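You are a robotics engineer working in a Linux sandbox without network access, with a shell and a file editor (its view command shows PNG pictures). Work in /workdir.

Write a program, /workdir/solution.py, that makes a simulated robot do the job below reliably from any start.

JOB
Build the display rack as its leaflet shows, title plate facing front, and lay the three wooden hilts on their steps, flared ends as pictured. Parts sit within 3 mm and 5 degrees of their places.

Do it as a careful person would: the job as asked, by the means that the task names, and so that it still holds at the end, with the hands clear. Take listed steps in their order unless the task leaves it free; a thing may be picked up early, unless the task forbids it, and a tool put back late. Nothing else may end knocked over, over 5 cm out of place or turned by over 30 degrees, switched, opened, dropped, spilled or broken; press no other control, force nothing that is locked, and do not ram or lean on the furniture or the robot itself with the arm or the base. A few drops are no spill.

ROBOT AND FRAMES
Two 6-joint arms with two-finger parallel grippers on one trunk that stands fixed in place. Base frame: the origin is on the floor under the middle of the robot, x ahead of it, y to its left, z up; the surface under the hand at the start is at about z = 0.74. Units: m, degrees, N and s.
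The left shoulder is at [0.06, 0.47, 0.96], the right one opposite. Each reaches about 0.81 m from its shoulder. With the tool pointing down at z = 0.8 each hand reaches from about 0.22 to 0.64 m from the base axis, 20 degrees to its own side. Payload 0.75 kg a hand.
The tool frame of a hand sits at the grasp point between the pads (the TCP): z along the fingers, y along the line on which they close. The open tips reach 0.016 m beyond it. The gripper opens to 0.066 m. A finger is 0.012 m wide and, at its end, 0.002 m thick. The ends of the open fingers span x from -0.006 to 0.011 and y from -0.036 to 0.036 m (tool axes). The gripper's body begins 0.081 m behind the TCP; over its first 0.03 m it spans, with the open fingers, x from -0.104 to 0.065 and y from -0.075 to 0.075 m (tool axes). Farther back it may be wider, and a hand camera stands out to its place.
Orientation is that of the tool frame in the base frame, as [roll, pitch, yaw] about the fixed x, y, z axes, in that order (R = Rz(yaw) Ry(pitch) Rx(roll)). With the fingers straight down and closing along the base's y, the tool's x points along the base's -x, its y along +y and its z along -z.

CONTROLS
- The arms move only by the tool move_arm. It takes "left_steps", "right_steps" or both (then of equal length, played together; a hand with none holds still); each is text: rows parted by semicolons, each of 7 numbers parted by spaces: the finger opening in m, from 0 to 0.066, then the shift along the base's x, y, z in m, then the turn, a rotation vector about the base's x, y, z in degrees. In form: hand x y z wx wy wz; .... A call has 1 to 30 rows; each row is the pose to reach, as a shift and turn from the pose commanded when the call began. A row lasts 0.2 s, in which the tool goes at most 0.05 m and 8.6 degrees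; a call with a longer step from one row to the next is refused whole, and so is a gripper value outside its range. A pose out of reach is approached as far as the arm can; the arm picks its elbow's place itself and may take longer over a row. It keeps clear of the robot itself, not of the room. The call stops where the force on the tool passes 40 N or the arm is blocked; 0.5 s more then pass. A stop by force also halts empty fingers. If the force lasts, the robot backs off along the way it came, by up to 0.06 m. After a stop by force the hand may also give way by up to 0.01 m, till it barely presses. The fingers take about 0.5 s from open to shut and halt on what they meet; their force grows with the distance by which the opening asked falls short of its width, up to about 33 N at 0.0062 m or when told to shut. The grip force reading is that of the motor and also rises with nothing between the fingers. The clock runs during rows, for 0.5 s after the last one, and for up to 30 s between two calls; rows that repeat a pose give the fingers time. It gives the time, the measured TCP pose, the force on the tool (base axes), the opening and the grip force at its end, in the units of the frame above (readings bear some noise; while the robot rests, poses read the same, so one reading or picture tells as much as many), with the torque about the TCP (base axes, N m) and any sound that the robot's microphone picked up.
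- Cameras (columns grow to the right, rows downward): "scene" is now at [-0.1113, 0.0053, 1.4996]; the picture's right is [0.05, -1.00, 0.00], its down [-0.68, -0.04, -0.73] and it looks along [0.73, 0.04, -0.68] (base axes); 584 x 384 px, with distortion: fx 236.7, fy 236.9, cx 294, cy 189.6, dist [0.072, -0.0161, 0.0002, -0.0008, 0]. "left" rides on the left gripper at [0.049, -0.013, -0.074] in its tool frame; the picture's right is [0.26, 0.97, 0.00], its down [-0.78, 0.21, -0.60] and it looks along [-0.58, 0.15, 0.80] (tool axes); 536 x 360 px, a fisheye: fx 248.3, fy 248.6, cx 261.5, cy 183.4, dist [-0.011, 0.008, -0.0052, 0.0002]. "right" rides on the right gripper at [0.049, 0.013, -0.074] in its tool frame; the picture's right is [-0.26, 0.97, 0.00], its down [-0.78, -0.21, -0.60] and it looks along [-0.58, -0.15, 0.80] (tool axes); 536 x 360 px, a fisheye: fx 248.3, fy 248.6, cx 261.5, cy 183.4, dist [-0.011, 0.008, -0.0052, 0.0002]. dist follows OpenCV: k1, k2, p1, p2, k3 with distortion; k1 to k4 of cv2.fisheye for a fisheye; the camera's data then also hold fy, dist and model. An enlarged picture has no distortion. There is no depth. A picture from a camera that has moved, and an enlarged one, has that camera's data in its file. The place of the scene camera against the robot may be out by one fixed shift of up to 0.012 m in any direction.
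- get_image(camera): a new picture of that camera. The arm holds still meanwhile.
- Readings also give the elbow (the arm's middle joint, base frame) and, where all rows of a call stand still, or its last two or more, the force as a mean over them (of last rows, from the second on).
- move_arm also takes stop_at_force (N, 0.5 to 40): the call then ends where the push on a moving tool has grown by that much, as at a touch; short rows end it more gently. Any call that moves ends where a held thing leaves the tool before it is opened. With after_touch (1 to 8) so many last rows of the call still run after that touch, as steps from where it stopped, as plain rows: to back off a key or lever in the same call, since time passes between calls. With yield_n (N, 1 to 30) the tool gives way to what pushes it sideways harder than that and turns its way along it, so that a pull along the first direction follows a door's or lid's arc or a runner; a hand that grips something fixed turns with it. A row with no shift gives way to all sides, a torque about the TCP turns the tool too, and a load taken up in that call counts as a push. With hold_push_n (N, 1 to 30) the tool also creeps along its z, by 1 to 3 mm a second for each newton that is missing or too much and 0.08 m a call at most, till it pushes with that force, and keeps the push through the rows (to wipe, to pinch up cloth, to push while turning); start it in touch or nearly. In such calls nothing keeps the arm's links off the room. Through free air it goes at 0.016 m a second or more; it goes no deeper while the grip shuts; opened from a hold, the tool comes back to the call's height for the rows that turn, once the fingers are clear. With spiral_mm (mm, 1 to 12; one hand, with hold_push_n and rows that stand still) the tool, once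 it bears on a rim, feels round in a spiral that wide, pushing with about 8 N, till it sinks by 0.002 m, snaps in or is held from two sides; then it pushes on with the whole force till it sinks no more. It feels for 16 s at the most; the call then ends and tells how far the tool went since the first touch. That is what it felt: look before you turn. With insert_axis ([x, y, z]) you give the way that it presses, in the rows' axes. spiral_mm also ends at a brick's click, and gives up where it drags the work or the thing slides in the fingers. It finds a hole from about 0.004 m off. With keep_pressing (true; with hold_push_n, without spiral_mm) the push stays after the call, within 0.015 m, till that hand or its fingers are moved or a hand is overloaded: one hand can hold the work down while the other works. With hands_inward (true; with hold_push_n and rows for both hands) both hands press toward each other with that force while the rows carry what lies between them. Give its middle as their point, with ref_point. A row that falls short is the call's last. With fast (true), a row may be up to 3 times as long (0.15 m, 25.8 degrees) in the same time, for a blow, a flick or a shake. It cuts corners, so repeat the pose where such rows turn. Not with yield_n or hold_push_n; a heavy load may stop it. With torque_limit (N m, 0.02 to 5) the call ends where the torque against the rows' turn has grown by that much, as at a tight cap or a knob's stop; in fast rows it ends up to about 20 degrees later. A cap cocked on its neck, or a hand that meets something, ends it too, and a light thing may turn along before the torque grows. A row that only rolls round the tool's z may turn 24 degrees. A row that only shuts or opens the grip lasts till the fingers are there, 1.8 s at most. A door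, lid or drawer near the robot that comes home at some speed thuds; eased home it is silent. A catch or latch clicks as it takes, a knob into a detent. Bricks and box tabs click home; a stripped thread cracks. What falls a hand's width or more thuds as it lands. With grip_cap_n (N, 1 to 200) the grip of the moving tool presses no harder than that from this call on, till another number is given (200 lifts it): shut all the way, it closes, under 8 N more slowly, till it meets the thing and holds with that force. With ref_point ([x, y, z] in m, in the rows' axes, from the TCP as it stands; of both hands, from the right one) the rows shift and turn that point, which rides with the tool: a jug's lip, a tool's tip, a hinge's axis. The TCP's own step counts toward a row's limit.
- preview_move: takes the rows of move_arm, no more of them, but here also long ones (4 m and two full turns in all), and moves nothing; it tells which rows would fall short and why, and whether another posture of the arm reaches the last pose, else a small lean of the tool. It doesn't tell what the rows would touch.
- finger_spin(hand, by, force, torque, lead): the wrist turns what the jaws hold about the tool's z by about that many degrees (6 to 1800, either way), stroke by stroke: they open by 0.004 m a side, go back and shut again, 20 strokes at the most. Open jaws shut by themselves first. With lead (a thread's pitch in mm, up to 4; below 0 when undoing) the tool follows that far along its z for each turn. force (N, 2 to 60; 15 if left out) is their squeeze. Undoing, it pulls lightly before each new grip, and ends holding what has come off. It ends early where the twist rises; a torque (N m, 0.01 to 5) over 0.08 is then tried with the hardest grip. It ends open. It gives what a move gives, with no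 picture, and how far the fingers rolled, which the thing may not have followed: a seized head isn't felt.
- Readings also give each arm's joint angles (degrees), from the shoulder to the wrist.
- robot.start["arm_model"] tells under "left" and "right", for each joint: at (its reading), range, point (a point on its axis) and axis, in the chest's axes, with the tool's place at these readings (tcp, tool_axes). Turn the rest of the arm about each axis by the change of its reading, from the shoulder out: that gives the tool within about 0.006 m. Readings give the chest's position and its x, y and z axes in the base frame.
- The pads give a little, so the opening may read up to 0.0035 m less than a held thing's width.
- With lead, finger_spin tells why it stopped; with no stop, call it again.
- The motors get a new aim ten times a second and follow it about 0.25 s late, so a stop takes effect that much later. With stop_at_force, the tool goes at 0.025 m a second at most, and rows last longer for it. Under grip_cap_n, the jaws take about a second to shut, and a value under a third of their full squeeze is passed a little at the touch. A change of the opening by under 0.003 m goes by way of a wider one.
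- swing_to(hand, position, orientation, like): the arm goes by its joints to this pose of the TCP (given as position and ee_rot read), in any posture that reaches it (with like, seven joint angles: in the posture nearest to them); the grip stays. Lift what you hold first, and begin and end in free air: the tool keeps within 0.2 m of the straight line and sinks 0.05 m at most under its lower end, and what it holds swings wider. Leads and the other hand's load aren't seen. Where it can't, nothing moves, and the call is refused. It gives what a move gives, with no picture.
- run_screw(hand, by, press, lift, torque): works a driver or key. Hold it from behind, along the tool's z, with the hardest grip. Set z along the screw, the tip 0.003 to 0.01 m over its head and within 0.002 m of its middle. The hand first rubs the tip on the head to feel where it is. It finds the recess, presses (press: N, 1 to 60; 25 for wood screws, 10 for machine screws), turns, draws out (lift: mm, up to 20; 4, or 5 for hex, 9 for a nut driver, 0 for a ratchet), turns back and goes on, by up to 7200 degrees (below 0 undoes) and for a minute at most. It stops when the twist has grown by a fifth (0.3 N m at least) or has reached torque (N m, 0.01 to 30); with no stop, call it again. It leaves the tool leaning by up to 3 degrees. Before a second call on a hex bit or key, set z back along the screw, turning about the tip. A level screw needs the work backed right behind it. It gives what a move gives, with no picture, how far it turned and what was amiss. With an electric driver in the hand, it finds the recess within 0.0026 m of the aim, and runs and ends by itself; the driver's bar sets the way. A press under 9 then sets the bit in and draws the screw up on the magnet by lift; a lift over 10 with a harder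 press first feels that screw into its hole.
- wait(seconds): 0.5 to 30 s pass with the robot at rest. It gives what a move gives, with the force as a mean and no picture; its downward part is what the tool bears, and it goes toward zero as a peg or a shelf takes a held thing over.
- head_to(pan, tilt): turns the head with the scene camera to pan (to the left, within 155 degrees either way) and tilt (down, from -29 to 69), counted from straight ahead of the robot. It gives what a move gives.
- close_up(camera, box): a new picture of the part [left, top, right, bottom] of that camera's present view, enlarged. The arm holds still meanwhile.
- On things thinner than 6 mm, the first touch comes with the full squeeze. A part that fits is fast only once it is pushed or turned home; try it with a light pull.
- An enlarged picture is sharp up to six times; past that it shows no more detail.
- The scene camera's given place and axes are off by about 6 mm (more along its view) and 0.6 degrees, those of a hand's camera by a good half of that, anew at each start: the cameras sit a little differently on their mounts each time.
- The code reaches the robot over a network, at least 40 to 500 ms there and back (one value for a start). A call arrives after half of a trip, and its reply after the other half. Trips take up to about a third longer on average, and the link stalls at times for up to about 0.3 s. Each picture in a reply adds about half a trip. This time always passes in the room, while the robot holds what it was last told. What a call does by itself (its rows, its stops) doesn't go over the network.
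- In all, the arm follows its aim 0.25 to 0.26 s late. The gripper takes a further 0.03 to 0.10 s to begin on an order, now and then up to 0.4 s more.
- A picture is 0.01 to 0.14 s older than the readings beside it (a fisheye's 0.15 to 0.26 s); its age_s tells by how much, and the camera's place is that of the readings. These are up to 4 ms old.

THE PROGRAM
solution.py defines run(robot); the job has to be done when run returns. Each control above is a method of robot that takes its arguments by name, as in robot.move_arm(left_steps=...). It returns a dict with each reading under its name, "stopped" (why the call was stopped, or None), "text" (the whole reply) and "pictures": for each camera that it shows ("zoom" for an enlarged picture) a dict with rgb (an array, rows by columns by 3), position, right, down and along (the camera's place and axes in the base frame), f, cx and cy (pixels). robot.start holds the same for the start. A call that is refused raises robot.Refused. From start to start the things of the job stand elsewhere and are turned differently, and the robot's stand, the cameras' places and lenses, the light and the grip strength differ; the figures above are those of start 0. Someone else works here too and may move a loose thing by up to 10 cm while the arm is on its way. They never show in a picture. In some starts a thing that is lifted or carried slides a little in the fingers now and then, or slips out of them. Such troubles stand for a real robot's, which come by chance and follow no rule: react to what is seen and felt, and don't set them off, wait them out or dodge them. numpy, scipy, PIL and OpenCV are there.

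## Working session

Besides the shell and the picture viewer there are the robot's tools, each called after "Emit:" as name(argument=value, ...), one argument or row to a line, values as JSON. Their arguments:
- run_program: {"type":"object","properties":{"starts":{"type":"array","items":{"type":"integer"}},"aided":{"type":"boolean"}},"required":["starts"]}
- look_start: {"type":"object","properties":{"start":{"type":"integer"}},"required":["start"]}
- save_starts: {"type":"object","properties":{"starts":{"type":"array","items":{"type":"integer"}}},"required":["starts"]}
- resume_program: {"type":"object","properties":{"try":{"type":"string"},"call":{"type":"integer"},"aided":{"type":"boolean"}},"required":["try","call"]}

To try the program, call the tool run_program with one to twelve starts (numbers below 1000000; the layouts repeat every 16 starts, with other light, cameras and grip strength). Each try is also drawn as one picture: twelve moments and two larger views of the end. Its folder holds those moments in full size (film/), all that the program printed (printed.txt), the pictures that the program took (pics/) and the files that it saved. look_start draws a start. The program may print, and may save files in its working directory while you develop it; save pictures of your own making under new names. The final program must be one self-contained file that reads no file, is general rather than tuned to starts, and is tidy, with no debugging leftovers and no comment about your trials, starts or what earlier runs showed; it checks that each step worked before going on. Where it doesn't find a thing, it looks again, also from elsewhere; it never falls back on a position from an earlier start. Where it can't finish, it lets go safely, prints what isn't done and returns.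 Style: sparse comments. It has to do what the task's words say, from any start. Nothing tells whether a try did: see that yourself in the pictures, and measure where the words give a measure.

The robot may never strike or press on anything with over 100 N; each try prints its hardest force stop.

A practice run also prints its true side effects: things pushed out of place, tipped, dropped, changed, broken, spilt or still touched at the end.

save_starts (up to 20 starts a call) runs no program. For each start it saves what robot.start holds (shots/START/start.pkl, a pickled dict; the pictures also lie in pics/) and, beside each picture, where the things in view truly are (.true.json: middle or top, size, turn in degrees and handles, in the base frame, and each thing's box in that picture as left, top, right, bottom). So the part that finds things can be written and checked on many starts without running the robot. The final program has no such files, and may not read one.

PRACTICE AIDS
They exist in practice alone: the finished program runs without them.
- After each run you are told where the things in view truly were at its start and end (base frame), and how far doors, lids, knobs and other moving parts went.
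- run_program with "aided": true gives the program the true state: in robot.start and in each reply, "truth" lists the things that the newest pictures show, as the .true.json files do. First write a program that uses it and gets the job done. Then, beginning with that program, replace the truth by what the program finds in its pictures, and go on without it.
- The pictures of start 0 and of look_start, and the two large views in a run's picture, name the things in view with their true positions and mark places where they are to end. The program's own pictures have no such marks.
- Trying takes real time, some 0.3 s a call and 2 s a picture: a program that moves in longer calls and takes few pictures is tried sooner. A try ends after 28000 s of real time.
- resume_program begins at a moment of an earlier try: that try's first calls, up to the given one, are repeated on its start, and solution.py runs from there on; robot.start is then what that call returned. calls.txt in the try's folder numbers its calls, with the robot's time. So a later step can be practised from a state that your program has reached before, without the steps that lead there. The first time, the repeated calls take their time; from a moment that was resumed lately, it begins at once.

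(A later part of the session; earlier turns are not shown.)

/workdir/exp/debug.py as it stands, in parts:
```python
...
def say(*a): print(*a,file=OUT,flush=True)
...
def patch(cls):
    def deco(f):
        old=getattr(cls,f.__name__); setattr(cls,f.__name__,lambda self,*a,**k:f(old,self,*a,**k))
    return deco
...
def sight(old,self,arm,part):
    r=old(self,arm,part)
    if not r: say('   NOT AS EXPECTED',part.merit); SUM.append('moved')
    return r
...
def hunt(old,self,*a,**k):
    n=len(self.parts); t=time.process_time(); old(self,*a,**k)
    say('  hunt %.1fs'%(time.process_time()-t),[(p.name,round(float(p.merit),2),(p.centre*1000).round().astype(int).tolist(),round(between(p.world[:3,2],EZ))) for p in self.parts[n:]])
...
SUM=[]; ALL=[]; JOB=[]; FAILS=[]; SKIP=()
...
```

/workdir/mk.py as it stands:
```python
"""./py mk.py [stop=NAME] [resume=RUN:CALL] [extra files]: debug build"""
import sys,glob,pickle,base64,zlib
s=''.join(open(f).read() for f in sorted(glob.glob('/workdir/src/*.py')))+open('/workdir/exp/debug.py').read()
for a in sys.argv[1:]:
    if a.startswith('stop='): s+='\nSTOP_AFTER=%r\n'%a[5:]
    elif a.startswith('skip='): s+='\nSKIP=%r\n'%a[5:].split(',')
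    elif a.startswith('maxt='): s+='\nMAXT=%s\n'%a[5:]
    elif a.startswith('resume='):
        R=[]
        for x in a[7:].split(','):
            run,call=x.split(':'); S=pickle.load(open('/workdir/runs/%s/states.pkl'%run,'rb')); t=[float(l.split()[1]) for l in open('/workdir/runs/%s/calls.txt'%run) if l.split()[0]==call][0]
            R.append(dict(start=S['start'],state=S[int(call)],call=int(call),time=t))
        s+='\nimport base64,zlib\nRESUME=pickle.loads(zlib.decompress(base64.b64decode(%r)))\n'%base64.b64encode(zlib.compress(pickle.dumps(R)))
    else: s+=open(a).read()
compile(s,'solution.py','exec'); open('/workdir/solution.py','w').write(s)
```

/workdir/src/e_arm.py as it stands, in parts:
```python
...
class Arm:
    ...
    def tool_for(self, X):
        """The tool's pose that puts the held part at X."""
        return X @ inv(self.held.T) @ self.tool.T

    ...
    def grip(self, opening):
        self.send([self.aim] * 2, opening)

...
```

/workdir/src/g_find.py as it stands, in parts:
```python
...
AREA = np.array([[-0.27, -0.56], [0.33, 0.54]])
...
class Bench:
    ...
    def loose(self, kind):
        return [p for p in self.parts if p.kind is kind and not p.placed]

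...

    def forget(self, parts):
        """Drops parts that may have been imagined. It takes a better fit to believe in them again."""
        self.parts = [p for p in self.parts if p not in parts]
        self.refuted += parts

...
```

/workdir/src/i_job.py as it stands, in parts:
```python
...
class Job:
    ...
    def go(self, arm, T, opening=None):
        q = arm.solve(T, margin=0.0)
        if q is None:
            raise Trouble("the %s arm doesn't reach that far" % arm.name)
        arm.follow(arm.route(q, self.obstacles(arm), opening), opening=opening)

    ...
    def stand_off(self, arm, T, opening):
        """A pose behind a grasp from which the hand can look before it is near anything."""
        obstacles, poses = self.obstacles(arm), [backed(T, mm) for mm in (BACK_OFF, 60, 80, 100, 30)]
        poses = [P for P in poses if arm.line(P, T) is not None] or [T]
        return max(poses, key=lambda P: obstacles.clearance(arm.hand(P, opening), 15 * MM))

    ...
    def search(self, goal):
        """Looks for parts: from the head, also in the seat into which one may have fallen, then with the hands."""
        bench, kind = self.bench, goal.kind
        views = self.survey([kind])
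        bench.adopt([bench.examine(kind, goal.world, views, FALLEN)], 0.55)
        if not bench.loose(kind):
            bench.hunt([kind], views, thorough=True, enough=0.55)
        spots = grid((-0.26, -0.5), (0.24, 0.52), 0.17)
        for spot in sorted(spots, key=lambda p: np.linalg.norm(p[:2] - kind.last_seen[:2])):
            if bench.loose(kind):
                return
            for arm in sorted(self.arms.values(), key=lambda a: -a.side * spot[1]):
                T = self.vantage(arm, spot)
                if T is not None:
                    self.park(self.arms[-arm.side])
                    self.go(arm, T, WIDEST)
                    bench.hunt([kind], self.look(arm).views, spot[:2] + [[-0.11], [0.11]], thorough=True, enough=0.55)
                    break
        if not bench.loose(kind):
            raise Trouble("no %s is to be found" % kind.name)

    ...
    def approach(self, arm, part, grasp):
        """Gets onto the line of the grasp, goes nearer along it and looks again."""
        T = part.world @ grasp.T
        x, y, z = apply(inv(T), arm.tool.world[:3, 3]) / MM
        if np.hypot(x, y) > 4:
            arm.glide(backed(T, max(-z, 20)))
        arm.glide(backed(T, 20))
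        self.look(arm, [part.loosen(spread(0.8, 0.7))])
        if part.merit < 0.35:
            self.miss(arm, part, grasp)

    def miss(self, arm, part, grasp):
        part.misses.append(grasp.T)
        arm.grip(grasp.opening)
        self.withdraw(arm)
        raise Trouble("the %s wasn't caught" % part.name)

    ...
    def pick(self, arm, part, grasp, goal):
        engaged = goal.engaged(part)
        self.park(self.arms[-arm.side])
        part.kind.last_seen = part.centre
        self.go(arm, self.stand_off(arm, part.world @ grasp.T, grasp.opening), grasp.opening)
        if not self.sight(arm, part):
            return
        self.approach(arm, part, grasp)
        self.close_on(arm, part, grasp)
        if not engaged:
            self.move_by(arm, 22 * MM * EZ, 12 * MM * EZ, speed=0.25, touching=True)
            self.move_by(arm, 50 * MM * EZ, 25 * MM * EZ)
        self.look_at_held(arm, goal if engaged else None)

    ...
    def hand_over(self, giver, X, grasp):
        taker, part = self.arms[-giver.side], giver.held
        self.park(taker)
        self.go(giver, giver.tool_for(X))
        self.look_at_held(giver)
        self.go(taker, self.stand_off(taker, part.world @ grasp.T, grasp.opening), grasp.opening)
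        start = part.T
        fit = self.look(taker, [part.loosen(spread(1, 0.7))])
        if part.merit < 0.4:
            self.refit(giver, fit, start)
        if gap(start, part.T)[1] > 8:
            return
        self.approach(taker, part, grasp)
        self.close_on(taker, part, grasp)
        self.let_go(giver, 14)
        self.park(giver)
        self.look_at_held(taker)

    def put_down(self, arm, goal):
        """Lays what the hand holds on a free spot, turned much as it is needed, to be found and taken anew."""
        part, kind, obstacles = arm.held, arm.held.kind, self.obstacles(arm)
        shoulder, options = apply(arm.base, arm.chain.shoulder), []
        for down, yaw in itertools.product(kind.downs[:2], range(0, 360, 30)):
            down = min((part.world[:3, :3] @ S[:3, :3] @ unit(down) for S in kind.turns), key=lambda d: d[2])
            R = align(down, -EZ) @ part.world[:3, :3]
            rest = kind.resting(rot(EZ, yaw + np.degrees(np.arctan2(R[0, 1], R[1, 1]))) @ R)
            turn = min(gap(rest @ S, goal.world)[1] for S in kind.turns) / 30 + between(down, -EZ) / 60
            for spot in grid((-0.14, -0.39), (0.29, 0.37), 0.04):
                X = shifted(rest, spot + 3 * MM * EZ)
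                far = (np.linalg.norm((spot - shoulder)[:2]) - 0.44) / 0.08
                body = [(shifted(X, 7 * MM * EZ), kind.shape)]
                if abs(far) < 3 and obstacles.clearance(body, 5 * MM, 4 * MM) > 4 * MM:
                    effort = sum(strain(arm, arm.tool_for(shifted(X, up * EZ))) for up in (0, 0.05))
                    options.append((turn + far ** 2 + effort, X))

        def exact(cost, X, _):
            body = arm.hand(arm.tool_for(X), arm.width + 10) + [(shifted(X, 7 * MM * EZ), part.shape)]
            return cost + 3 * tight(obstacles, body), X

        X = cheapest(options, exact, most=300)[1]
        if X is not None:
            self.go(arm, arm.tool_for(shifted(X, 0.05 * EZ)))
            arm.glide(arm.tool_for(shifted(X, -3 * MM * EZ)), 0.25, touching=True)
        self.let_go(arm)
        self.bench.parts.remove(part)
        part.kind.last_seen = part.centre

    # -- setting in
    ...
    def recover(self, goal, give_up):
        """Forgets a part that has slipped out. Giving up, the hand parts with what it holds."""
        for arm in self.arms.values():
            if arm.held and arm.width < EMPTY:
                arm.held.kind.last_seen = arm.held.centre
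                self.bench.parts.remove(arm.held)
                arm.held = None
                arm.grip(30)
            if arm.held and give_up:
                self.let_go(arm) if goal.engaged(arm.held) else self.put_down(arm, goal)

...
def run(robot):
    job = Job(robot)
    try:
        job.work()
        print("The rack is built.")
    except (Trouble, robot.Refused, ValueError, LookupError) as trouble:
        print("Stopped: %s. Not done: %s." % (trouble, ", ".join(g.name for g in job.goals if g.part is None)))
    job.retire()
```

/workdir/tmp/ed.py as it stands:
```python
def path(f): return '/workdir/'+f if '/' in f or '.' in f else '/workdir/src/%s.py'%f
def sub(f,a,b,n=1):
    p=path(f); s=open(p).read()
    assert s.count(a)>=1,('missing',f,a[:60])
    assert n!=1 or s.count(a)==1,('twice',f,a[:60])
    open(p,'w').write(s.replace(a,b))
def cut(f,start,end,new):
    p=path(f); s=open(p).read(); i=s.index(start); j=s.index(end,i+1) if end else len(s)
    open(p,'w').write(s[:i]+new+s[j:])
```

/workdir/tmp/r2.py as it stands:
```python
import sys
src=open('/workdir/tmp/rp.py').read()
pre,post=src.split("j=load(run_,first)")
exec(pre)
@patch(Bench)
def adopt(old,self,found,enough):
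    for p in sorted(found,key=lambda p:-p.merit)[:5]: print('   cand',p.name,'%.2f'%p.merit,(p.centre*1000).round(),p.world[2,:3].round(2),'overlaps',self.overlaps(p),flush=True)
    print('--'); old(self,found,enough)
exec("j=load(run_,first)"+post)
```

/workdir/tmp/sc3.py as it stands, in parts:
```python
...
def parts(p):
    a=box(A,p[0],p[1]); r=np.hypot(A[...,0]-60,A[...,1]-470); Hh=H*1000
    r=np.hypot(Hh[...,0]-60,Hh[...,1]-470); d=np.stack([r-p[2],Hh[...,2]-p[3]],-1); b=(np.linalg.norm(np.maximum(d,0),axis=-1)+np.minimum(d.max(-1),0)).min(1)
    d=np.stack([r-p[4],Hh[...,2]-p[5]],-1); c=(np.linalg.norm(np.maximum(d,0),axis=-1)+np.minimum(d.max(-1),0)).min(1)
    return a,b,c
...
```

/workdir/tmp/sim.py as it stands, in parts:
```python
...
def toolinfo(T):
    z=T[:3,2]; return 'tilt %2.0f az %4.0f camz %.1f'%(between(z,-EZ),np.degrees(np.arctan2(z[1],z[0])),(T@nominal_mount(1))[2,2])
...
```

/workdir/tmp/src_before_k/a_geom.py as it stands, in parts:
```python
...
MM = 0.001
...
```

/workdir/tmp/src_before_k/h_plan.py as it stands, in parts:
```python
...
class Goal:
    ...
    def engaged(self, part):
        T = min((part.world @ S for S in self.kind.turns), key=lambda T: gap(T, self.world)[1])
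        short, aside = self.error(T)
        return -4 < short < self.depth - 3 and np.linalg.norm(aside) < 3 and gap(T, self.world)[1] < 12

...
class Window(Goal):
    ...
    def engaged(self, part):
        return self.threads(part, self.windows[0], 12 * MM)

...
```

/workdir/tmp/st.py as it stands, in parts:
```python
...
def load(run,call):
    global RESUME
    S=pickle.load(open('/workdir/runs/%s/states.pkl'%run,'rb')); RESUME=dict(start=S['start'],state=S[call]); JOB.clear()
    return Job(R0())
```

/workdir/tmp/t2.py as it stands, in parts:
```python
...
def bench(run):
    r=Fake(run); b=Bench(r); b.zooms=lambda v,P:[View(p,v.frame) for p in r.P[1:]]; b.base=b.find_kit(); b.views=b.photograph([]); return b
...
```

```bash
cd /workdir && cat > tmp/e.py <<'EOF'
from ed import *
sub('i_job','''        if not bench.loose(kind):
            bench.hunt([kind], views, thorough=True, enough=0.55)
''','''        for area in (kind.last_seen[:2] + [[-0.12], [0.12]], AREA):
            if not bench.loose(kind):
                bench.hunt([kind], views, area, thorough=True, enough=0.55)
''')
sub('i_job','''        part.kind.last_seen = part.centre
        self.go(arm, self.stand_off(arm, part.world @ grasp.T, grasp.opening), grasp.opening)
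        if not self.sight(arm, part):
            return
''','''        self.go(arm, self.stand_off(arm, part.world @ grasp.T, grasp.opening), grasp.opening)
        if not self.sight(arm, part):
            part.kind.last_seen = part.centre
            return
''')
sub('i_job','''        self.bench.parts.remove(part)
        part.kind.last_seen = part.centre
''','''        self.bench.lose(part)
''')
sub('i_job','''                arm.held.kind.last_seen = arm.held.centre
                self.bench.parts.remove(arm.held)
''','''                self.bench.lose(arm.held)
''')
sub('i_job','''        if part.merit < 0.4:
            self.bench.parts.remove(part)
''','''        if part.merit < 0.4:
            self.bench.lose(part)
''')
sub('g_find','''    def forget(self, parts):''','''    def lose(self, part):
        self.parts.remove(part)
        part.kind.last_seen = part.centre

    def forget(self, parts):''')
sub('i_job','''        if part.merit < 0.35:
            self.miss(''','''        if part.merit < 0.3:
            self.miss(''')
EOF
./py tmp/e.py; time ./py tmp/r2.py 029_start61 63 83 2>&1 | tail -12 | cut -c1-200
./py - <<'EOF'
import pickle
S=pickle.load(open('/workdir/runs/029_start61/states.pkl','rb')); print(S['start']['left_position'])
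EOF
grep -n "raise Done" -B3 -A3 exp/debug.py | head -30
```

```text
  File "<string>", line 99, in search
  File "i_job.py", line 155, in search
  File "<string>", line 31, in <lambda>
  File "<string>", line 113, in hunt
  File "g_find.py", line 265, in hunt
  File "g_find.py", line 242, in candidates
  File "g_find.py", line 17, in __init__
    for p,s in zip(uv,sup):
    
  File "b_vision.py", line 100, in lookup
cv2.error: OpenCV(4.12.0) /io/opencv/modules/imgproc/src/imgwarp.cpp:1703: error: (-215:Assertion failed) !_map1.empty() in function 'remap'

[0.3443, 0.3949, 1.024]
141-    except (Skip,Trouble):
142-        SUM.append('FAILED'); FAILS.append(1)
143-        try: self.recover(goal,True)
144:        except (Skip,Trouble): raise Done
145:        raise Done
146-    finally: ALL.append('%s: %s'%(goal.name.replace(' saddle of step ','').replace('right','R').replace('left','L'),' '.join(SUM)))
147:    if STOP_AFTER and goal.name==STOP_AFTER: raise Done
148-SUM=[]; ALL=[]; JOB=[]; FAILS=[]; SKIP=()
149-@patch(Job)
150-def __init__(old,self,robot):
real	0m27.221s
user	0m27.002s
sys	0m0.200s
```

```bash
cd /workdir && sed -n 90,283p src/b_vision.py
```

```text
        e, Q = apply(back, eye), apply(back, P)
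        for solid in thing.shape.solids:
            out |= solid.blocks(e, Q, thing.grow)
    return out


def lookup(image, uv):
    flat = np.clip(uv, -5, 5000).astype(np.float32).reshape(-1, 2)
    pad = -len(flat) % 1024
    flat = np.vstack([flat, np.zeros((pad, 2), np.float32)]).reshape(-1, 1024, 2)
    values = cv2.remap(image, flat, None, cv2.INTER_LINEAR, borderMode=cv2.BORDER_REPLICATE)
    return values.reshape((-1,) + image.shape[2:])[:uv.size // 2].reshape(uv.shape[:-1] + image.shape[2:])


class Marks:
    """Points along the visible edges of one thing in one view."""

    def __init__(self, view, thing, blockers, spacing=5.0):
        self.view, self.thing = view, thing
        eye = view.frame.world[:3, 3]
        e = thing.shape.edges(apply(inv(thing.world), eye))
        T = inv(view.frame.world) @ thing.world
        a, b = apply(T, e[:, 0:3]), apply(T, e[:, 3:6])
        length = np.arccos(np.clip((unit(a) * unit(b)).sum(1), -1, 1)) * view.f[0]
        count = np.clip(np.round(length / spacing), length > 1.2, 80).astype(int)
        i = np.repeat(np.arange(len(e)), count)
        s = (np.arange(len(i)) - np.repeat(np.cumsum(count) - count, count) + 0.5) / count[i]
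        ra, rb = np.linalg.norm(a, axis=1)[i], np.linalg.norm(b, axis=1)[i]
        s = s * ra / (s * ra + (1 - s) * rb)
        P = e[i, 0:3] + s[:, None] * (e[i, 3:6] - e[i, 0:3])
        Q = apply(T, P)
        ok = view.inside(view.pixels(Q)) & (Q[:, 2] > 0.01)
        if ok.any():
            ok[ok] = ~hidden(eye, apply(thing.world, P[ok]), blockers + view.bystanders)
        self.P, e, Q = P[ok], e[i[ok]], Q[ok]
        D = view.derivative(Q) @ T[:3, :3]
        along = unit(np.einsum("nij,nj->ni", D, e[:, 3:6] - e[:, 0:3]))
        normal = np.c_[-along[:, 1], along[:, 0]]
        self.normal = normal * np.where(np.einsum("ni,nij,nj->n", normal, D, e[:, 6:9]) < 0, -1, 1)[:, None]
        self.uv = view.pixels(Q)
        self.weight, self.sign, self.group = e[:, 9], e[:, 10], e[:, 11].astype(int)
        self.scale = view.f[0] / np.linalg.norm(Q, axis=1)

    def __len__(self):
        return len(self.P)

    def colours(self, outward):
        return lookup(self.view.image, self.uv + outward * self.scale[:, None] * self.normal)

    def linear(self, free):
        """How far each point has gone along its normal, and the derivative by the free frames."""
        camera = self.view.frame.world
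        X = apply(self.thing.world, self.P)
        Q = apply(inv(camera), X)
        g = np.einsum("ni,nij->nj", self.normal, self.view.derivative(Q)) @ camera[:3, :3].T
        J = np.zeros((len(X), 6 * len(free)))
        for k, frame in enumerate(free):
            s = int(self.thing.under(frame)) - int(self.view.frame.under(frame))
            if s:
                W = frame.world
                h = g @ W[:3, :3]
                J[:, 6 * k:6 * k + 6] = s * np.c_[h, np.cross(apply(inv(W), X), h)]
        return ((self.view.pixels(Q) - self.uv) * self.normal).sum(1), J

    def contrast(self, reach, blur=0):
        """Edge strength along each normal at whole pixels, and its gain for the brightness there."""
        s = np.arange(-reach - 1, reach + 2)
        along = np.c_[self.normal[:, 1], -self.normal[:, 0]]
        uv = self.uv[:, None] + s[None, :, None] * self.normal[:, None]
        image = self.view.smooth(blur)
        lines = [lookup(image, uv + t * along[:, None]) for t in (-1.5, 0, 1.5)]
        mean = sum(lines) / 3
        step = (mean[:, 2:] - mean[:, :-2]) / 2
        strength = np.sqrt((step ** 2).mean(-1))
        skew = np.sqrt((((lines[2] - lines[0])[:, 1:-1] / 3) ** 2).mean(-1))
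        strength = strength * (strength ** 2 / (strength ** 2 + 3 * skew ** 2 + 1e-6))
        wrong = self.sign[:, None] * step.sum(-1) < 0
        gain = 8 / np.sqrt(mean[:, 1:-1].mean(-1) + 12)
        return np.where(wrong, 0.25, 1) * strength * self.view.inside(uv[:, 1:-1], 1), gain

    def find_edges(self, reach):
        c, gain = self.contrast(reach)
        left, mid, right = c[:, :-2], c[:, 1:-1], c[:, 2:]
        level = mid * gain[:, 1:-1]
        peak = np.where((mid > left) & (mid >= right) & (level > 0.9), level, 0)
        place = np.arange(1 - reach, reach) + 0.5 * (left - right) / np.minimum(left - 2 * mid + right, -1e-6)
        best = np.argsort(-peak, 1)[:, :4]
        self.found, self.strength = np.take_along_axis(place, best, 1), np.take_along_axis(peak, best, 1)

    def match(self, moved, tolerance):
        """Residual and weight of the likeliest edge for each point."""
        r = self.found - moved[:, None]
        tolerance = tolerance + 0.08 * MM * self.scale[:, None]
        trust = self.strength ** 2 / (self.strength ** 2 + 9)
        fit = np.maximum(1 - (r / (2.2 * tolerance)) ** 2, 0) ** 2
        best = np.argmax(fit * trust * self.strength ** 0.3, 1)[:, None]
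        self.residual, self.support = (np.take_along_axis(v, best, 1)[:, 0] for v in (r, fit * trust))
        crowd = np.bincount(self.group, self.support)[self.group]
        variance = 0.5 ** 2 + crowd * (0.15 ** 2 + (0.1 * MM * self.scale) ** 2)
        return self.residual, self.support * self.weight / variance


class Fit:
    """Moves the free frames until the edges of the things lie on the edges in the views."""

    def __init__(self, views, things, blockers, free):
        self.views, self.things, self.blockers, self.free = views, things, blockers, free
        self.marks = []

    def mark(self, spacing):
        marks = (Marks(v, t, self.blockers, spacing) for v in self.views for t in self.things
                 if any(t.under(f) != v.frame.under(f) for f in self.free))
        self.marks = [m for m in marks if len(m)]
        return bool(self.marks)

    def prior(self):
        n = len(self.free)
        H, g = np.zeros((6 * n, 6 * n)), np.zeros(6 * n)
        for k, frame in enumerate(self.free):
            part = slice(6 * k, 6 * k + 6)
            H[part, part] = frame.root.T @ frame.root
            g[part] = H[part, part] @ offset(frame.T, frame.mean)
        return H, g

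    def step(self, d):
        for k, frame in enumerate(self.free):
            frame.T = nudge(frame.T, d[6 * k:6 * k + 6])

    def search(self, rounds=3, count=1500):
        """Random search within the priors, on edge strength that sharpens from round to round."""
        rng = np.random.default_rng(0)
        H, g = self.prior()
        root = np.linalg.cholesky(np.linalg.inv(H))
        for _ in range(rounds):
            if not self.mark(9.0):
                return self
            J = np.vstack([m.linear(self.free)[1] for m in self.marks])
            wander = np.percentile(np.linalg.norm(J @ root, axis=1), 80)
            reach = int(np.clip(3 * wander, 6, 90))
            profile = np.vstack([np.multiply(*m.contrast(reach, 1.0 if wander < 8 else 2.0)) for m in self.marks])
            weight = np.concatenate([m.weight / np.sqrt(len(m) + 20) for m in self.marks])
            if len(J) > 500:
                some = rng.choice(len(J), 500, replace=False)
                J, profile, weight = J[some], profile[some], weight[some]
            profile = (profile / (profile + 3)).astype(np.float32)
            weight = weight / weight.sum()
            H, g = self.prior()
            centre = np.linalg.solve(H, g)
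            seeds, width = np.zeros((1, len(H))), 1.0
            for _ in range(5):
                blur = max(0.8, 0.22 * wander * width)
                soft = cv2.GaussianBlur(profile, (2 * int(3 * blur) + 1, 1), blur)
                soft = np.pad(soft - soft.mean(1, keepdims=True), ((0, 0), (1, 1)))
                d = seeds[rng.integers(len(seeds), size=count)] + width * rng.standard_normal((count, len(H))) @ root.T
                d[:len(seeds)] = seeds
                column = np.clip(np.rint(d @ J.T).astype(int) + reach + 1, 0, 2 * reach + 2)
                score = soft[np.arange(len(J)), column] @ weight
                score -= 0.002 * np.einsum("ni,ij,nj->n", d - centre, H, d - centre) / len(self.free)
                seeds, width = d[np.argsort(-score)[:20]], width * 0.55
            self.step(seeds[0])
            root = root * 0.4
        return self

    def refine(self, tolerances=(3.0, 1.5, 0.9)):
        H = self.prior()[0]
        for tolerance in tolerances:
            if not self.mark(5.0):
                break
            for m in self.marks:
                m.find_edges(int(3 * tolerance + 4))
            for _ in range(4):
                H, g = self.prior()
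                for m in self.marks:
                    moved, J = m.linear(self.free)
                    r, w = m.match(moved, tolerance)
                    H += J.T @ (J * w[:, None])
                    g += J.T @ (r * w)
                self.step(np.linalg.solve(H, g))
        cov = np.linalg.inv(H)
        for k, frame in enumerate(self.free):
            frame.cov = cov[6 * k:6 * k + 6, 6 * k:6 * k + 6]
        return self

    def quality(self, *things, view=None):
        """The share of the edge points that found their edge, and their number."""
        marks = [m for m in self.marks if (not things or m.thing in things) and view in (None, m.view)]
        total = sum(m.weight.sum() for m in marks)
        return sum((m.support * m.weight).sum() for m in marks) / (total + 1e-9), sum(map(len, marks))


def camera_pose(picture):
    R = np.array([picture[k] for k in ("right", "down", "along")], float).T
    u, _, v = np.linalg.svd(R)
    return pose(picture["position"], u @ v)
```

```bash
cd /workdir && cat > tmp/e.py <<'EOF'
from ed import *
sub('b_vision','''    pad = -len(flat) % 1024
''','''    pad = 1024 - len(flat) % 1024
''')
sub('i_job','ValueError, LookupError) as trouble','ValueError, LookupError, cv2.error) as trouble')
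EOF
./py tmp/e.py
cat > exp/drop.py <<'EOF'

DROPS={'right upright':(0,12),'rail':(8,0),'title plate':(-12,0),'cream hilt':(18,0)}; DROP=[]
@patch(Job)
def pick(old,self,arm,part,grasp,goal):
    natural=abs(self.robot.start['left_position'][0]-0.3443)<2e-4 and goal.name=='right upright'
    DROP[:]=[goal.name] if goal.name in DROPS and not natural and not goal.engaged(part) else []
    try: old(self,arm,part,grasp,goal)
    finally: DROP.clear()
@patch(Job)
def move_by(old,self,arm,*shifts,**k):
    if DROP and arm.held and abs(shifts[0][2]-0.05)<1e-6:
        x,y=DROPS.pop(DROP[0]); s=np.sign(self.robot.start['right_position'][1]*1e4%2-1) or 1
        old(self,arm,np.array([x*s if DROP[0]!='title plate' else x*s*0.8,y*s,22])*MM); say(' FORCED DROP',self.robot.n); SUM.append('DROP'); arm.grip(arm.width+8); arm.grip(0)
    return old(self,arm,*shifts,**k)
@patch(Job)
def set_in(old,self,arm,goal):
    if isinstance(goal,Cradle): say(' would lay',toolinfo(arm.tool_for(goal.world))); SUM.append('READY'); raise Done
    old(self,arm,goal)
@patch(Job)
def achieve(old,self,goal):
    try: old(self,goal)
    except Done:
        if isinstance(goal,Cradle): raise
        for kind in self.bench.kinds: pass
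SKIP=['left peg']+['%s saddle of step %d'%(s,k) for s in('left','right') for k in(1,2,3)]
EOF
(time ./py tmp/r2.py 029_start61 63 83 2>&1 | tail -6 | cut -c1-200) & (SMOKE=1 STOP="right peg" timeout 500 ./py tmp/sim.py 0 2>&1 | tail -8 | cut -c1-200); wait; grep -n "uprights" src/h_plan.py | head
```

```text
== layout 0
right upright    11.5s  34 L[tilt 30 az   -0 camz -0.4 bend 95 w19 p[ 8  0 37]] -> tilt 30 az   -0 camz -0.4 bend 0.64 wrist 1.06 room 30.0
left upright      8.6s  32 L[tilt 15 az   -0 camz -0.6 bend 89 w19 p[ 8  0 37]] -> tilt 15 az   -0 camz -0.6 bend 1.19 wrist 0.90 room 30.0
rail             18.1s 113 R[tilt 30 az   58 camz -0.4 bend 75 w24 p[28  0  0]] -> tilt 28 az   90 camz -0.4 bend 0.70 wrist 1.04 room 10.3 R[tilt 28 az   90 camz -0.4 bend 49 w24 p[-60   0   0]] -> t
right peg        24.7s  95 L[tilt 45 az   72 camz -1.0 bend 101 w15 p[ 0  1 52]] R[tilt 71 az   29 camz -0.3 bend 99 w11 p[ 0 -1 36]] -> tilt 60 az   90 camz -0.9 bend 1.06 wrist 0.90 room 5.8
review []
sim 291.6999999999999 calls <function Wrap.__getattr__.<locals>.f at 0x7fdbe9653c40> looks <function Wrap.__getattr__.<locals>.f at 0x7fdbe9315c60>
  look 156 r q0.14/258 0.13/873 cam [0. 0. 0.] | peg m0.80 0.21/37 0.13/55 [0. 0. 4. 0. 0. 0.] | host 0.19/269 [60.3 -0.2 65. ] roll -0.0 | host 0.18/200 [ 13.3 -70.   19. ] roll 0.0 | host 0.09/377 [
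    shifted in hand m0.80 [0. 0. 4. 0. 0. 0.]
   home 156 True [ 0.01  0.    0.    0.   -0.   -0.  ] w 10.3
  look 159 r q0.14/258 0.13/873 cam [0. 0. 0.] | peg m0.80 0.21/37 0.13/55 [0. 0. 0. 0. 0. 0.] | host 0.19/269 [60.3 -0.2 65. ] roll -0.0 | host 0.18/200 [ 13.3 -70.   19. ] roll 0.0 | host 0.09/377 [
   result [ 0.01  0.    0.    0.   -0.   -0.  ] merit 0.80

8:    way, firm, leaves, uprights = -EZ, True, True, ()
21:        return [self.host.part] + [u.part for u in self.host.uprights]
96:    def __init__(self, kind, base, uprights):
98:        self.uprights = uprights
102:        return [u.part for u in self.uprights]
156:            return Window(self.kind, self.host, self.uprights)
158:            return Bridge(self.kind, self.host, self.uprights)
177:    uprights = [Goal(names[j] + " upright", upright, base, at(UPRIGHT_X, j * SLOT_Y, PLINTH_TOP), 15, (0, 0, -15))
179:    for goal in uprights:
181:    tie = Tie(rail, base, uprights)
real	1m23.042s
user	1m21.202s
sys	0m0.313s
```

```bash
cd /workdir && (time ./py tmp/r2.py 029_start61 63 83 2>&1 | tail -7 | cut -c1-200); ./py mk.py maxt=4 exp/drop.py
```

```text
   closed 72 width 18.2 off [ 0.7  -0.1  -0.1  -0.14 -0.04  0.15]
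 TROUBLE 74 the upright slipped out [65.7, 0.0]
 search 75 left upright
  hunt 20.7s []
  hunt 27.9s [('upright', 0.86, [62, 338, 34], 81)]
-- state 82 left upright t=205

real	1m10.584s
user	1m10.319s
sys	0m0.236s
```

Emit:
run_program(
  starts=[61,52,56,59],
  aided=true,
)

```text
start 61: the program ran to its end; ended at 959 s after 427 calls; force stops 0; side effects: rack hilt maple is still touched; picture: runs/030_start61/film.png
truly, at the start (base frame, m): stepped upright middle [0.513, 0.225, 0.805], turned -90.0 degrees; stepped upright middle [0.513, 0.295, 0.805], turned -90.0 degrees; oak tie rail middle [0.649, -0.274, 0.759], turned 3.0 degrees; locking peg middle [0.524, 0.412, 0.782], turned -177.0 degrees; locking peg middle [0.371, 0.436, 0.77], turned 19.0 degrees; hilt saddle middle [0.326, 0.416, 0.767], turned 152.0 degrees; hilt saddle middle [0.261, 0.418, 0.755], turned 171.0 degrees; hilt saddle middle [0.477, 0.338, 0.767], turned 71.0 degrees; hilt saddle middle [0.377, 0.319, 0.767], turned -94.0 degrees; hilt saddle middle [0.474, 0.445, 0.756], turned -38.0 degrees; hilt saddle middle [0.639, 0.347, 0.767], turned -10.0 degrees; brass title plate middle [0.303, 0.01, 0.767], turned -90.0 degrees; cream wooden hilt middle [0.408, -0.3, 0.774], turned -90.0 degrees; red wooden hilt middle [0.483, -0.3, 0.774], turned -90.0 degrees; brown wooden hilt middle [0.333, -0.3, 0.774], turned -90.0 degrees; walnut plinth middle [0.456, 0.01, 0.761], turned -90.0 degrees
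truly, at the end (base frame, m): stepped upright middle [0.468, -0.06, 0.808], turned -90.0 degrees; stepped upright middle [0.468, 0.08, 0.808], turned -90.0 degrees; oak tie rail middle [0.515, 0.011, 0.817], turned 90.0 degrees; locking peg middle [0.524, 0.412, 0.782], turned -177.0 degrees; locking peg middle [0.516, -0.08, 0.834], turned -161.0 degrees; hilt saddle middle [0.326, 0.416, 0.767], turned 152.0 degrees; hilt saddle middle [0.261, 0.418, 0.755], turned 171.0 degrees; hilt saddle middle [0.477, 0.338, 0.767], turned 71.0 degrees; hilt saddle middle [0.377, 0.319, 0.767], turned -94.0 degrees; hilt saddle middle [0.474, 0.445, 0.756], turned -38.0 degrees; hilt saddle middle [0.639, 0.347, 0.767], turned -10.0 degrees; brass title plate middle [0.338, 0.043, 0.753], turned 83.0 degrees; cream wooden hilt middle [0.408, -0.3, 0.847], turned -90.0 degrees; red wooden hilt middle [0.483, -0.3, 0.774], turned -90.0 degrees; brown wooden hilt middle [0.333, -0.3, 0.774], turned -90.0 degrees; walnut plinth middle [0.456, 0.01, 0.761], turned -90.0 degrees
rail: the rail slipped out
title plate: the title plate slipped out
title plate: no hand gets at the title plate
title plate: the title plate wasn't caught
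title plate: the title plate wasn't caught
title plate: no hand gets at the title plate
cream hilt: the cream hilt slipped out
R upR: 1/1 | L upR: s 1/1 | rail: DROP T SEARCH 1/1 1/1 N | R peg: moved H s 1/1 | title plate: DROP T SEARCH SNATCH T SEARCH moved H T H T PUT SEARCH SNATCH T FAILED | cream hilt: DROP T SEARCH READY
calls 427 sim 959 real 1673 cpu 334

start 52: the program ran to its end; ended at 1030 s after 432 calls; force stops 0; side effects: rack hilt maple is still touched; picture: runs/030_start52/film.png
truly, at the start (base frame, m): stepped upright middle [0.513, 0.175, 0.805], turned -90.0 degrees; stepped upright middle [0.513, 0.245, 0.805], turned -90.0 degrees; oak tie rail middle [0.568, -0.345, 0.769], turned -90.0 degrees; locking peg middle [0.325, 0.379, 0.782], turned 43.0 degrees; locking peg middle [0.632, 0.33, 0.782], turned 30.0 degrees; hilt saddle middle [0.484, 0.364, 0.767], turned -87.0 degrees; hilt saddle middle [0.634, 0.274, 0.767], turned 172.0 degrees; hilt saddle middle [0.403, 0.326, 0.768], turned 27.0 degrees; hilt saddle middle [0.361, 0.298, 0.767], turned -5.0 degrees; hilt saddle middle [0.562, 0.357, 0.767], turned 73.0 degrees; hilt saddle middle [0.285, 0.043, 0.767], turned 178.0 degrees; brass title plate middle [0.303, -0.04, 0.767], turned -90.0 degrees; cream wooden hilt middle [0.408, -0.35, 0.774], turned -90.0 degrees; red wooden hilt middle [0.483, -0.35, 0.774], turned -90.0 degrees; brown wooden hilt middle [0.333, -0.35, 0.774], turned -90.0 degrees; walnut plinth middle [0.455, -0.04, 0.761], turned -90.0 degrees
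truly, at the end (base frame, m): stepped upright middle [0.468, 0.03, 0.808], turned -90.0 degrees; stepped upright middle [0.469, -0.11, 0.808], turned -90.0 degrees; oak tie rail middle [0.515, -0.04, 0.817], turned -89.0 degrees; locking peg middle [0.516, -0.131, 0.834], turned -134.0 degrees; locking peg middle [0.632, 0.33, 0.782], turned 30.0 degrees; hilt saddle middle [0.484, 0.364, 0.767], turned -87.0 degrees; hilt saddle middle [0.634, 0.274, 0.767], turned 172.0 degrees; hilt saddle middle [0.403, 0.326, 0.768], turned 27.0 degrees; hilt saddle middle [0.361, 0.298, 0.767], turned -5.0 degrees; hilt saddle middle [0.562, 0.357, 0.767], turned 73.0 degrees; hilt saddle middle [0.285, 0.043, 0.767], turned 178.0 degrees; brass title plate middle [0.269, -0.04, 0.749], turned -90.0 degrees; cream wooden hilt middle [0.408, -0.345, 0.846], turned -90.0 degrees; red wooden hilt middle [0.483, -0.35, 0.774], turned -90.0 degrees; brown wooden hilt middle [0.333, -0.35, 0.774], turned -90.0 degrees; walnut plinth middle [0.456, -0.04, 0.761], turned -90.0 degrees
rail: the rail slipped out
title plate: the title plate slipped out
title plate: no hand gets at the title plate
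title plate: no hand gets at the title plate
title plate: no hand gets at the title plate
title plate: no hand gets at the title plate
cream hilt: the cream hilt slipped out
R upR: DROP H s 1/1 | L upR: s 1/1 | rail: DROP T SEARCH moved 1/1 1/1 N | R peg: H s 1/1 | title plate: DROP T SEARCH SNATCH T SEARCH SNATCH T SEARCH SNATCH T SEARCH SNATCH T FAILED | cream hilt: DROP T SEARCH READY
calls 432 sim 1029 real 1823 cpu 461

start 56: the program ran to its end; ended at 1569 s after 674 calls; force stops 0; side effects: rack hilt maple is still touched; picture: runs/030_start56/film.png
truly, at the start (base frame, m): stepped upright middle [0.513, 0.275, 0.805], turned -90.0 degrees; stepped upright middle [0.513, 0.345, 0.805], turned -90.0 degrees; oak tie rail middle [0.568, -0.245, 0.769], turned -90.0 degrees; locking peg middle [0.353, 0.385, 0.782], turned 81.0 degrees; locking peg middle [0.259, 0.285, 0.77], turned -48.0 degrees; hilt saddle middle [0.361, 0.303, 0.767], turned -89.0 degrees; hilt saddle middle [0.371, 0.445, 0.767], turned 85.0 degrees; hilt saddle middle [0.287, 0.459, 0.767], turned -29.0 degrees; hilt saddle middle [0.324, 0.183, 0.767], turned 86.0 degrees; hilt saddle middle [0.665, 0.331, 0.767], turned -14.0 degrees; hilt saddle middle [0.501, 0.389, 0.767], turned 175.0 degrees; brass title plate middle [0.303, 0.06, 0.767], turned -90.0 degrees; cream wooden hilt middle [0.408, -0.25, 0.774], turned -90.0 degrees; red wooden hilt middle [0.483, -0.25, 0.774], turned -90.0 degrees; brown wooden hilt middle [0.333, -0.25, 0.774], turned -90.0 degrees; walnut plinth middle [0.455, 0.06, 0.761], turned -90.0 degrees
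truly, at the end (base frame, m): stepped upright middle [0.469, 0.13, 0.808], turned -90.0 degrees; stepped upright middle [0.469, -0.01, 0.808], turned -90.0 degrees; oak tie rail middle [0.516, 0.059, 0.817], turned -90.0 degrees; locking peg middle [0.516, -0.032, 0.834], turned -137.0 degrees; locking peg middle [0.452, 0.247, 0.782], turned 10.0 degrees; hilt saddle middle [0.361, 0.303, 0.767], turned -89.0 degrees; hilt saddle middle [0.371, 0.445, 0.767], turned 85.0 degrees; hilt saddle middle [0.287, 0.459, 0.767], turned -29.0 degrees; hilt saddle middle [0.324, 0.183, 0.767], turned 86.0 degrees; hilt saddle middle [0.665, 0.331, 0.767], turned -14.0 degrees; hilt saddle middle [0.501, 0.389, 0.767], turned 175.0 degrees; brass title plate middle [0.373, 0.06, 0.778], turned -90.0 degrees; cream wooden hilt middle [0.409, -0.246, 0.847], turned -90.0 degrees; red wooden hilt middle [0.483, -0.25, 0.774], turned -90.0 degrees; brown wooden hilt middle [0.333, -0.25, 0.774], turned -90.0 degrees; walnut plinth middle [0.456, 0.06, 0.761], turned -90.0 degrees
right upright: the upright slipped out
rail: the rail slipped out
rail: the rail slipped out
right peg: the peg wasn't caught
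right peg: the peg wasn't caught
title plate: the title plate slipped out
title plate: no hand gets at the title plate
title plate: no hand gets at the title plate
title plate: the title plate wasn't caught
cream hilt: the cream hilt slipped out
R upR: DROP T SEARCH 1/1 | L upR: SEARCH H H s 1/1 | rail: T SEARCH DROP T SEARCH s s 1/1 s 1/1 N | R peg: moved SEARCH H T PUT SEARCH H T PUT SEARCH s 1/1 0/0 | title plate: DROP T SEARCH moved moved SNATCH T SEARCH moved SNATCH T SEARCH T SNATCH PUT SEARCH moved moved H 1/1 | cream hilt: DROP T SEARCH READY
calls 674 sim 1568 real 2690 cpu 716

start 59: the program ran to its end; ended at 1032 s after 476 calls; force stops 0; side effects: none; picture: runs/030_start59/film.png
truly, at the start (base frame, m): stepped upright middle [0.563, 0.275, 0.805], turned -90.0 degrees; stepped upright middle [0.563, 0.345, 0.805], turned -90.0 degrees; oak tie rail middle [0.646, -0.314, 0.759], turned 63.0 degrees; locking peg middle [0.493, 0.238, 0.782], turned 94.0 degrees; locking peg middle [0.577, 0.473, 0.782], turned -121.0 degrees; hilt saddle middle [0.532, 0.438, 0.767], turned -88.0 degrees; hilt saddle middle [0.443, 0.533, 0.748], turned 71.0 degrees; hilt saddle middle [0.465, 0.453, 0.767], turned -15.0 degrees; hilt saddle middle [0.68, 0.443, 0.767], turned 35.0 degrees; hilt saddle middle [0.355, 0.447, 0.767], turned 55.0 degrees; hilt saddle middle [0.687, 0.316, 0.767], turned 18.0 degrees; brass title plate middle [0.353, 0.06, 0.767], turned -90.0 degrees; cream wooden hilt middle [0.458, -0.25, 0.774], turned -90.0 degrees; red wooden hilt middle [0.533, -0.25, 0.774], turned -90.0 degrees; brown wooden hilt middle [0.383, -0.25, 0.774], turned -90.0 degrees; walnut plinth middle [0.505, 0.06, 0.761],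 turned -90.0 degrees
truly, at the end (base frame, m): stepped upright middle [0.518, -0.01, 0.808], turned -90.0 degrees; stepped upright middle [0.518, 0.13, 0.808], turned -90.0 degrees; oak tie rail middle [0.565, 0.062, 0.817], turned 90.0 degrees; locking peg middle [0.566, -0.03, 0.834], turned -59.0 degrees; locking peg middle [0.577, 0.473, 0.782], turned -121.0 degrees; hilt saddle middle [0.532, 0.438, 0.767], turned -88.0 degrees; hilt saddle middle [0.443, 0.533, 0.748], turned 71.0 degrees; hilt saddle middle [0.465, 0.453, 0.767], turned -15.0 degrees; hilt saddle middle [0.68, 0.443, 0.767], turned 35.0 degrees; hilt saddle middle [0.355, 0.447, 0.767], turned 55.0 degrees; hilt saddle middle [0.687, 0.316, 0.767], turned 18.0 degrees; brass title plate middle [0.38, 0.06, 0.753], turned -90.0 degrees; cream wooden hilt middle [0.42, -0.25, 0.769], turned -90.0 degrees; red wooden hilt middle [0.533, -0.264, 0.774], turned -90.0 degrees; brown wooden hilt middle [0.383, -0.25, 0.774], turned -90.0 degrees; folded blue t-shirt middle [0.605, 0.687, 0.771], turned -89.0 degrees
right upright: the upright slipped out
rail: the rail slipped out
title plate: the title plate slipped out
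title plate: no hand gets at the title plate
title plate: no hand gets at the title plate
title plate: no hand gets at the title plate
title plate: no hand gets at the title plate
cream hilt: the cream hilt slipped out
cream hilt: no hand gets at the cream hilt
cream hilt: no hand gets at the cream hilt
cream hilt: no hand gets at the cream hilt
cream hilt: no cream hilt is to be found
R upR: DROP T SEARCH moved s 1/1 | L upR: 1/1 | rail: DROP T SEARCH s 1/1 1/1 N | R peg: H s 1/1 | title plate: DROP T SEARCH moved SNATCH T SEARCH moved SNATCH T SEARCH moved SNATCH T SEARCH moved SNATCH T FAILED | cream hilt: DROP T SEARCH SNATCH T SEARCH SNATCH T SEARCH SNATCH T SEARCH T FAILED
calls 476 sim 1032 real 1915 cpu 543
```

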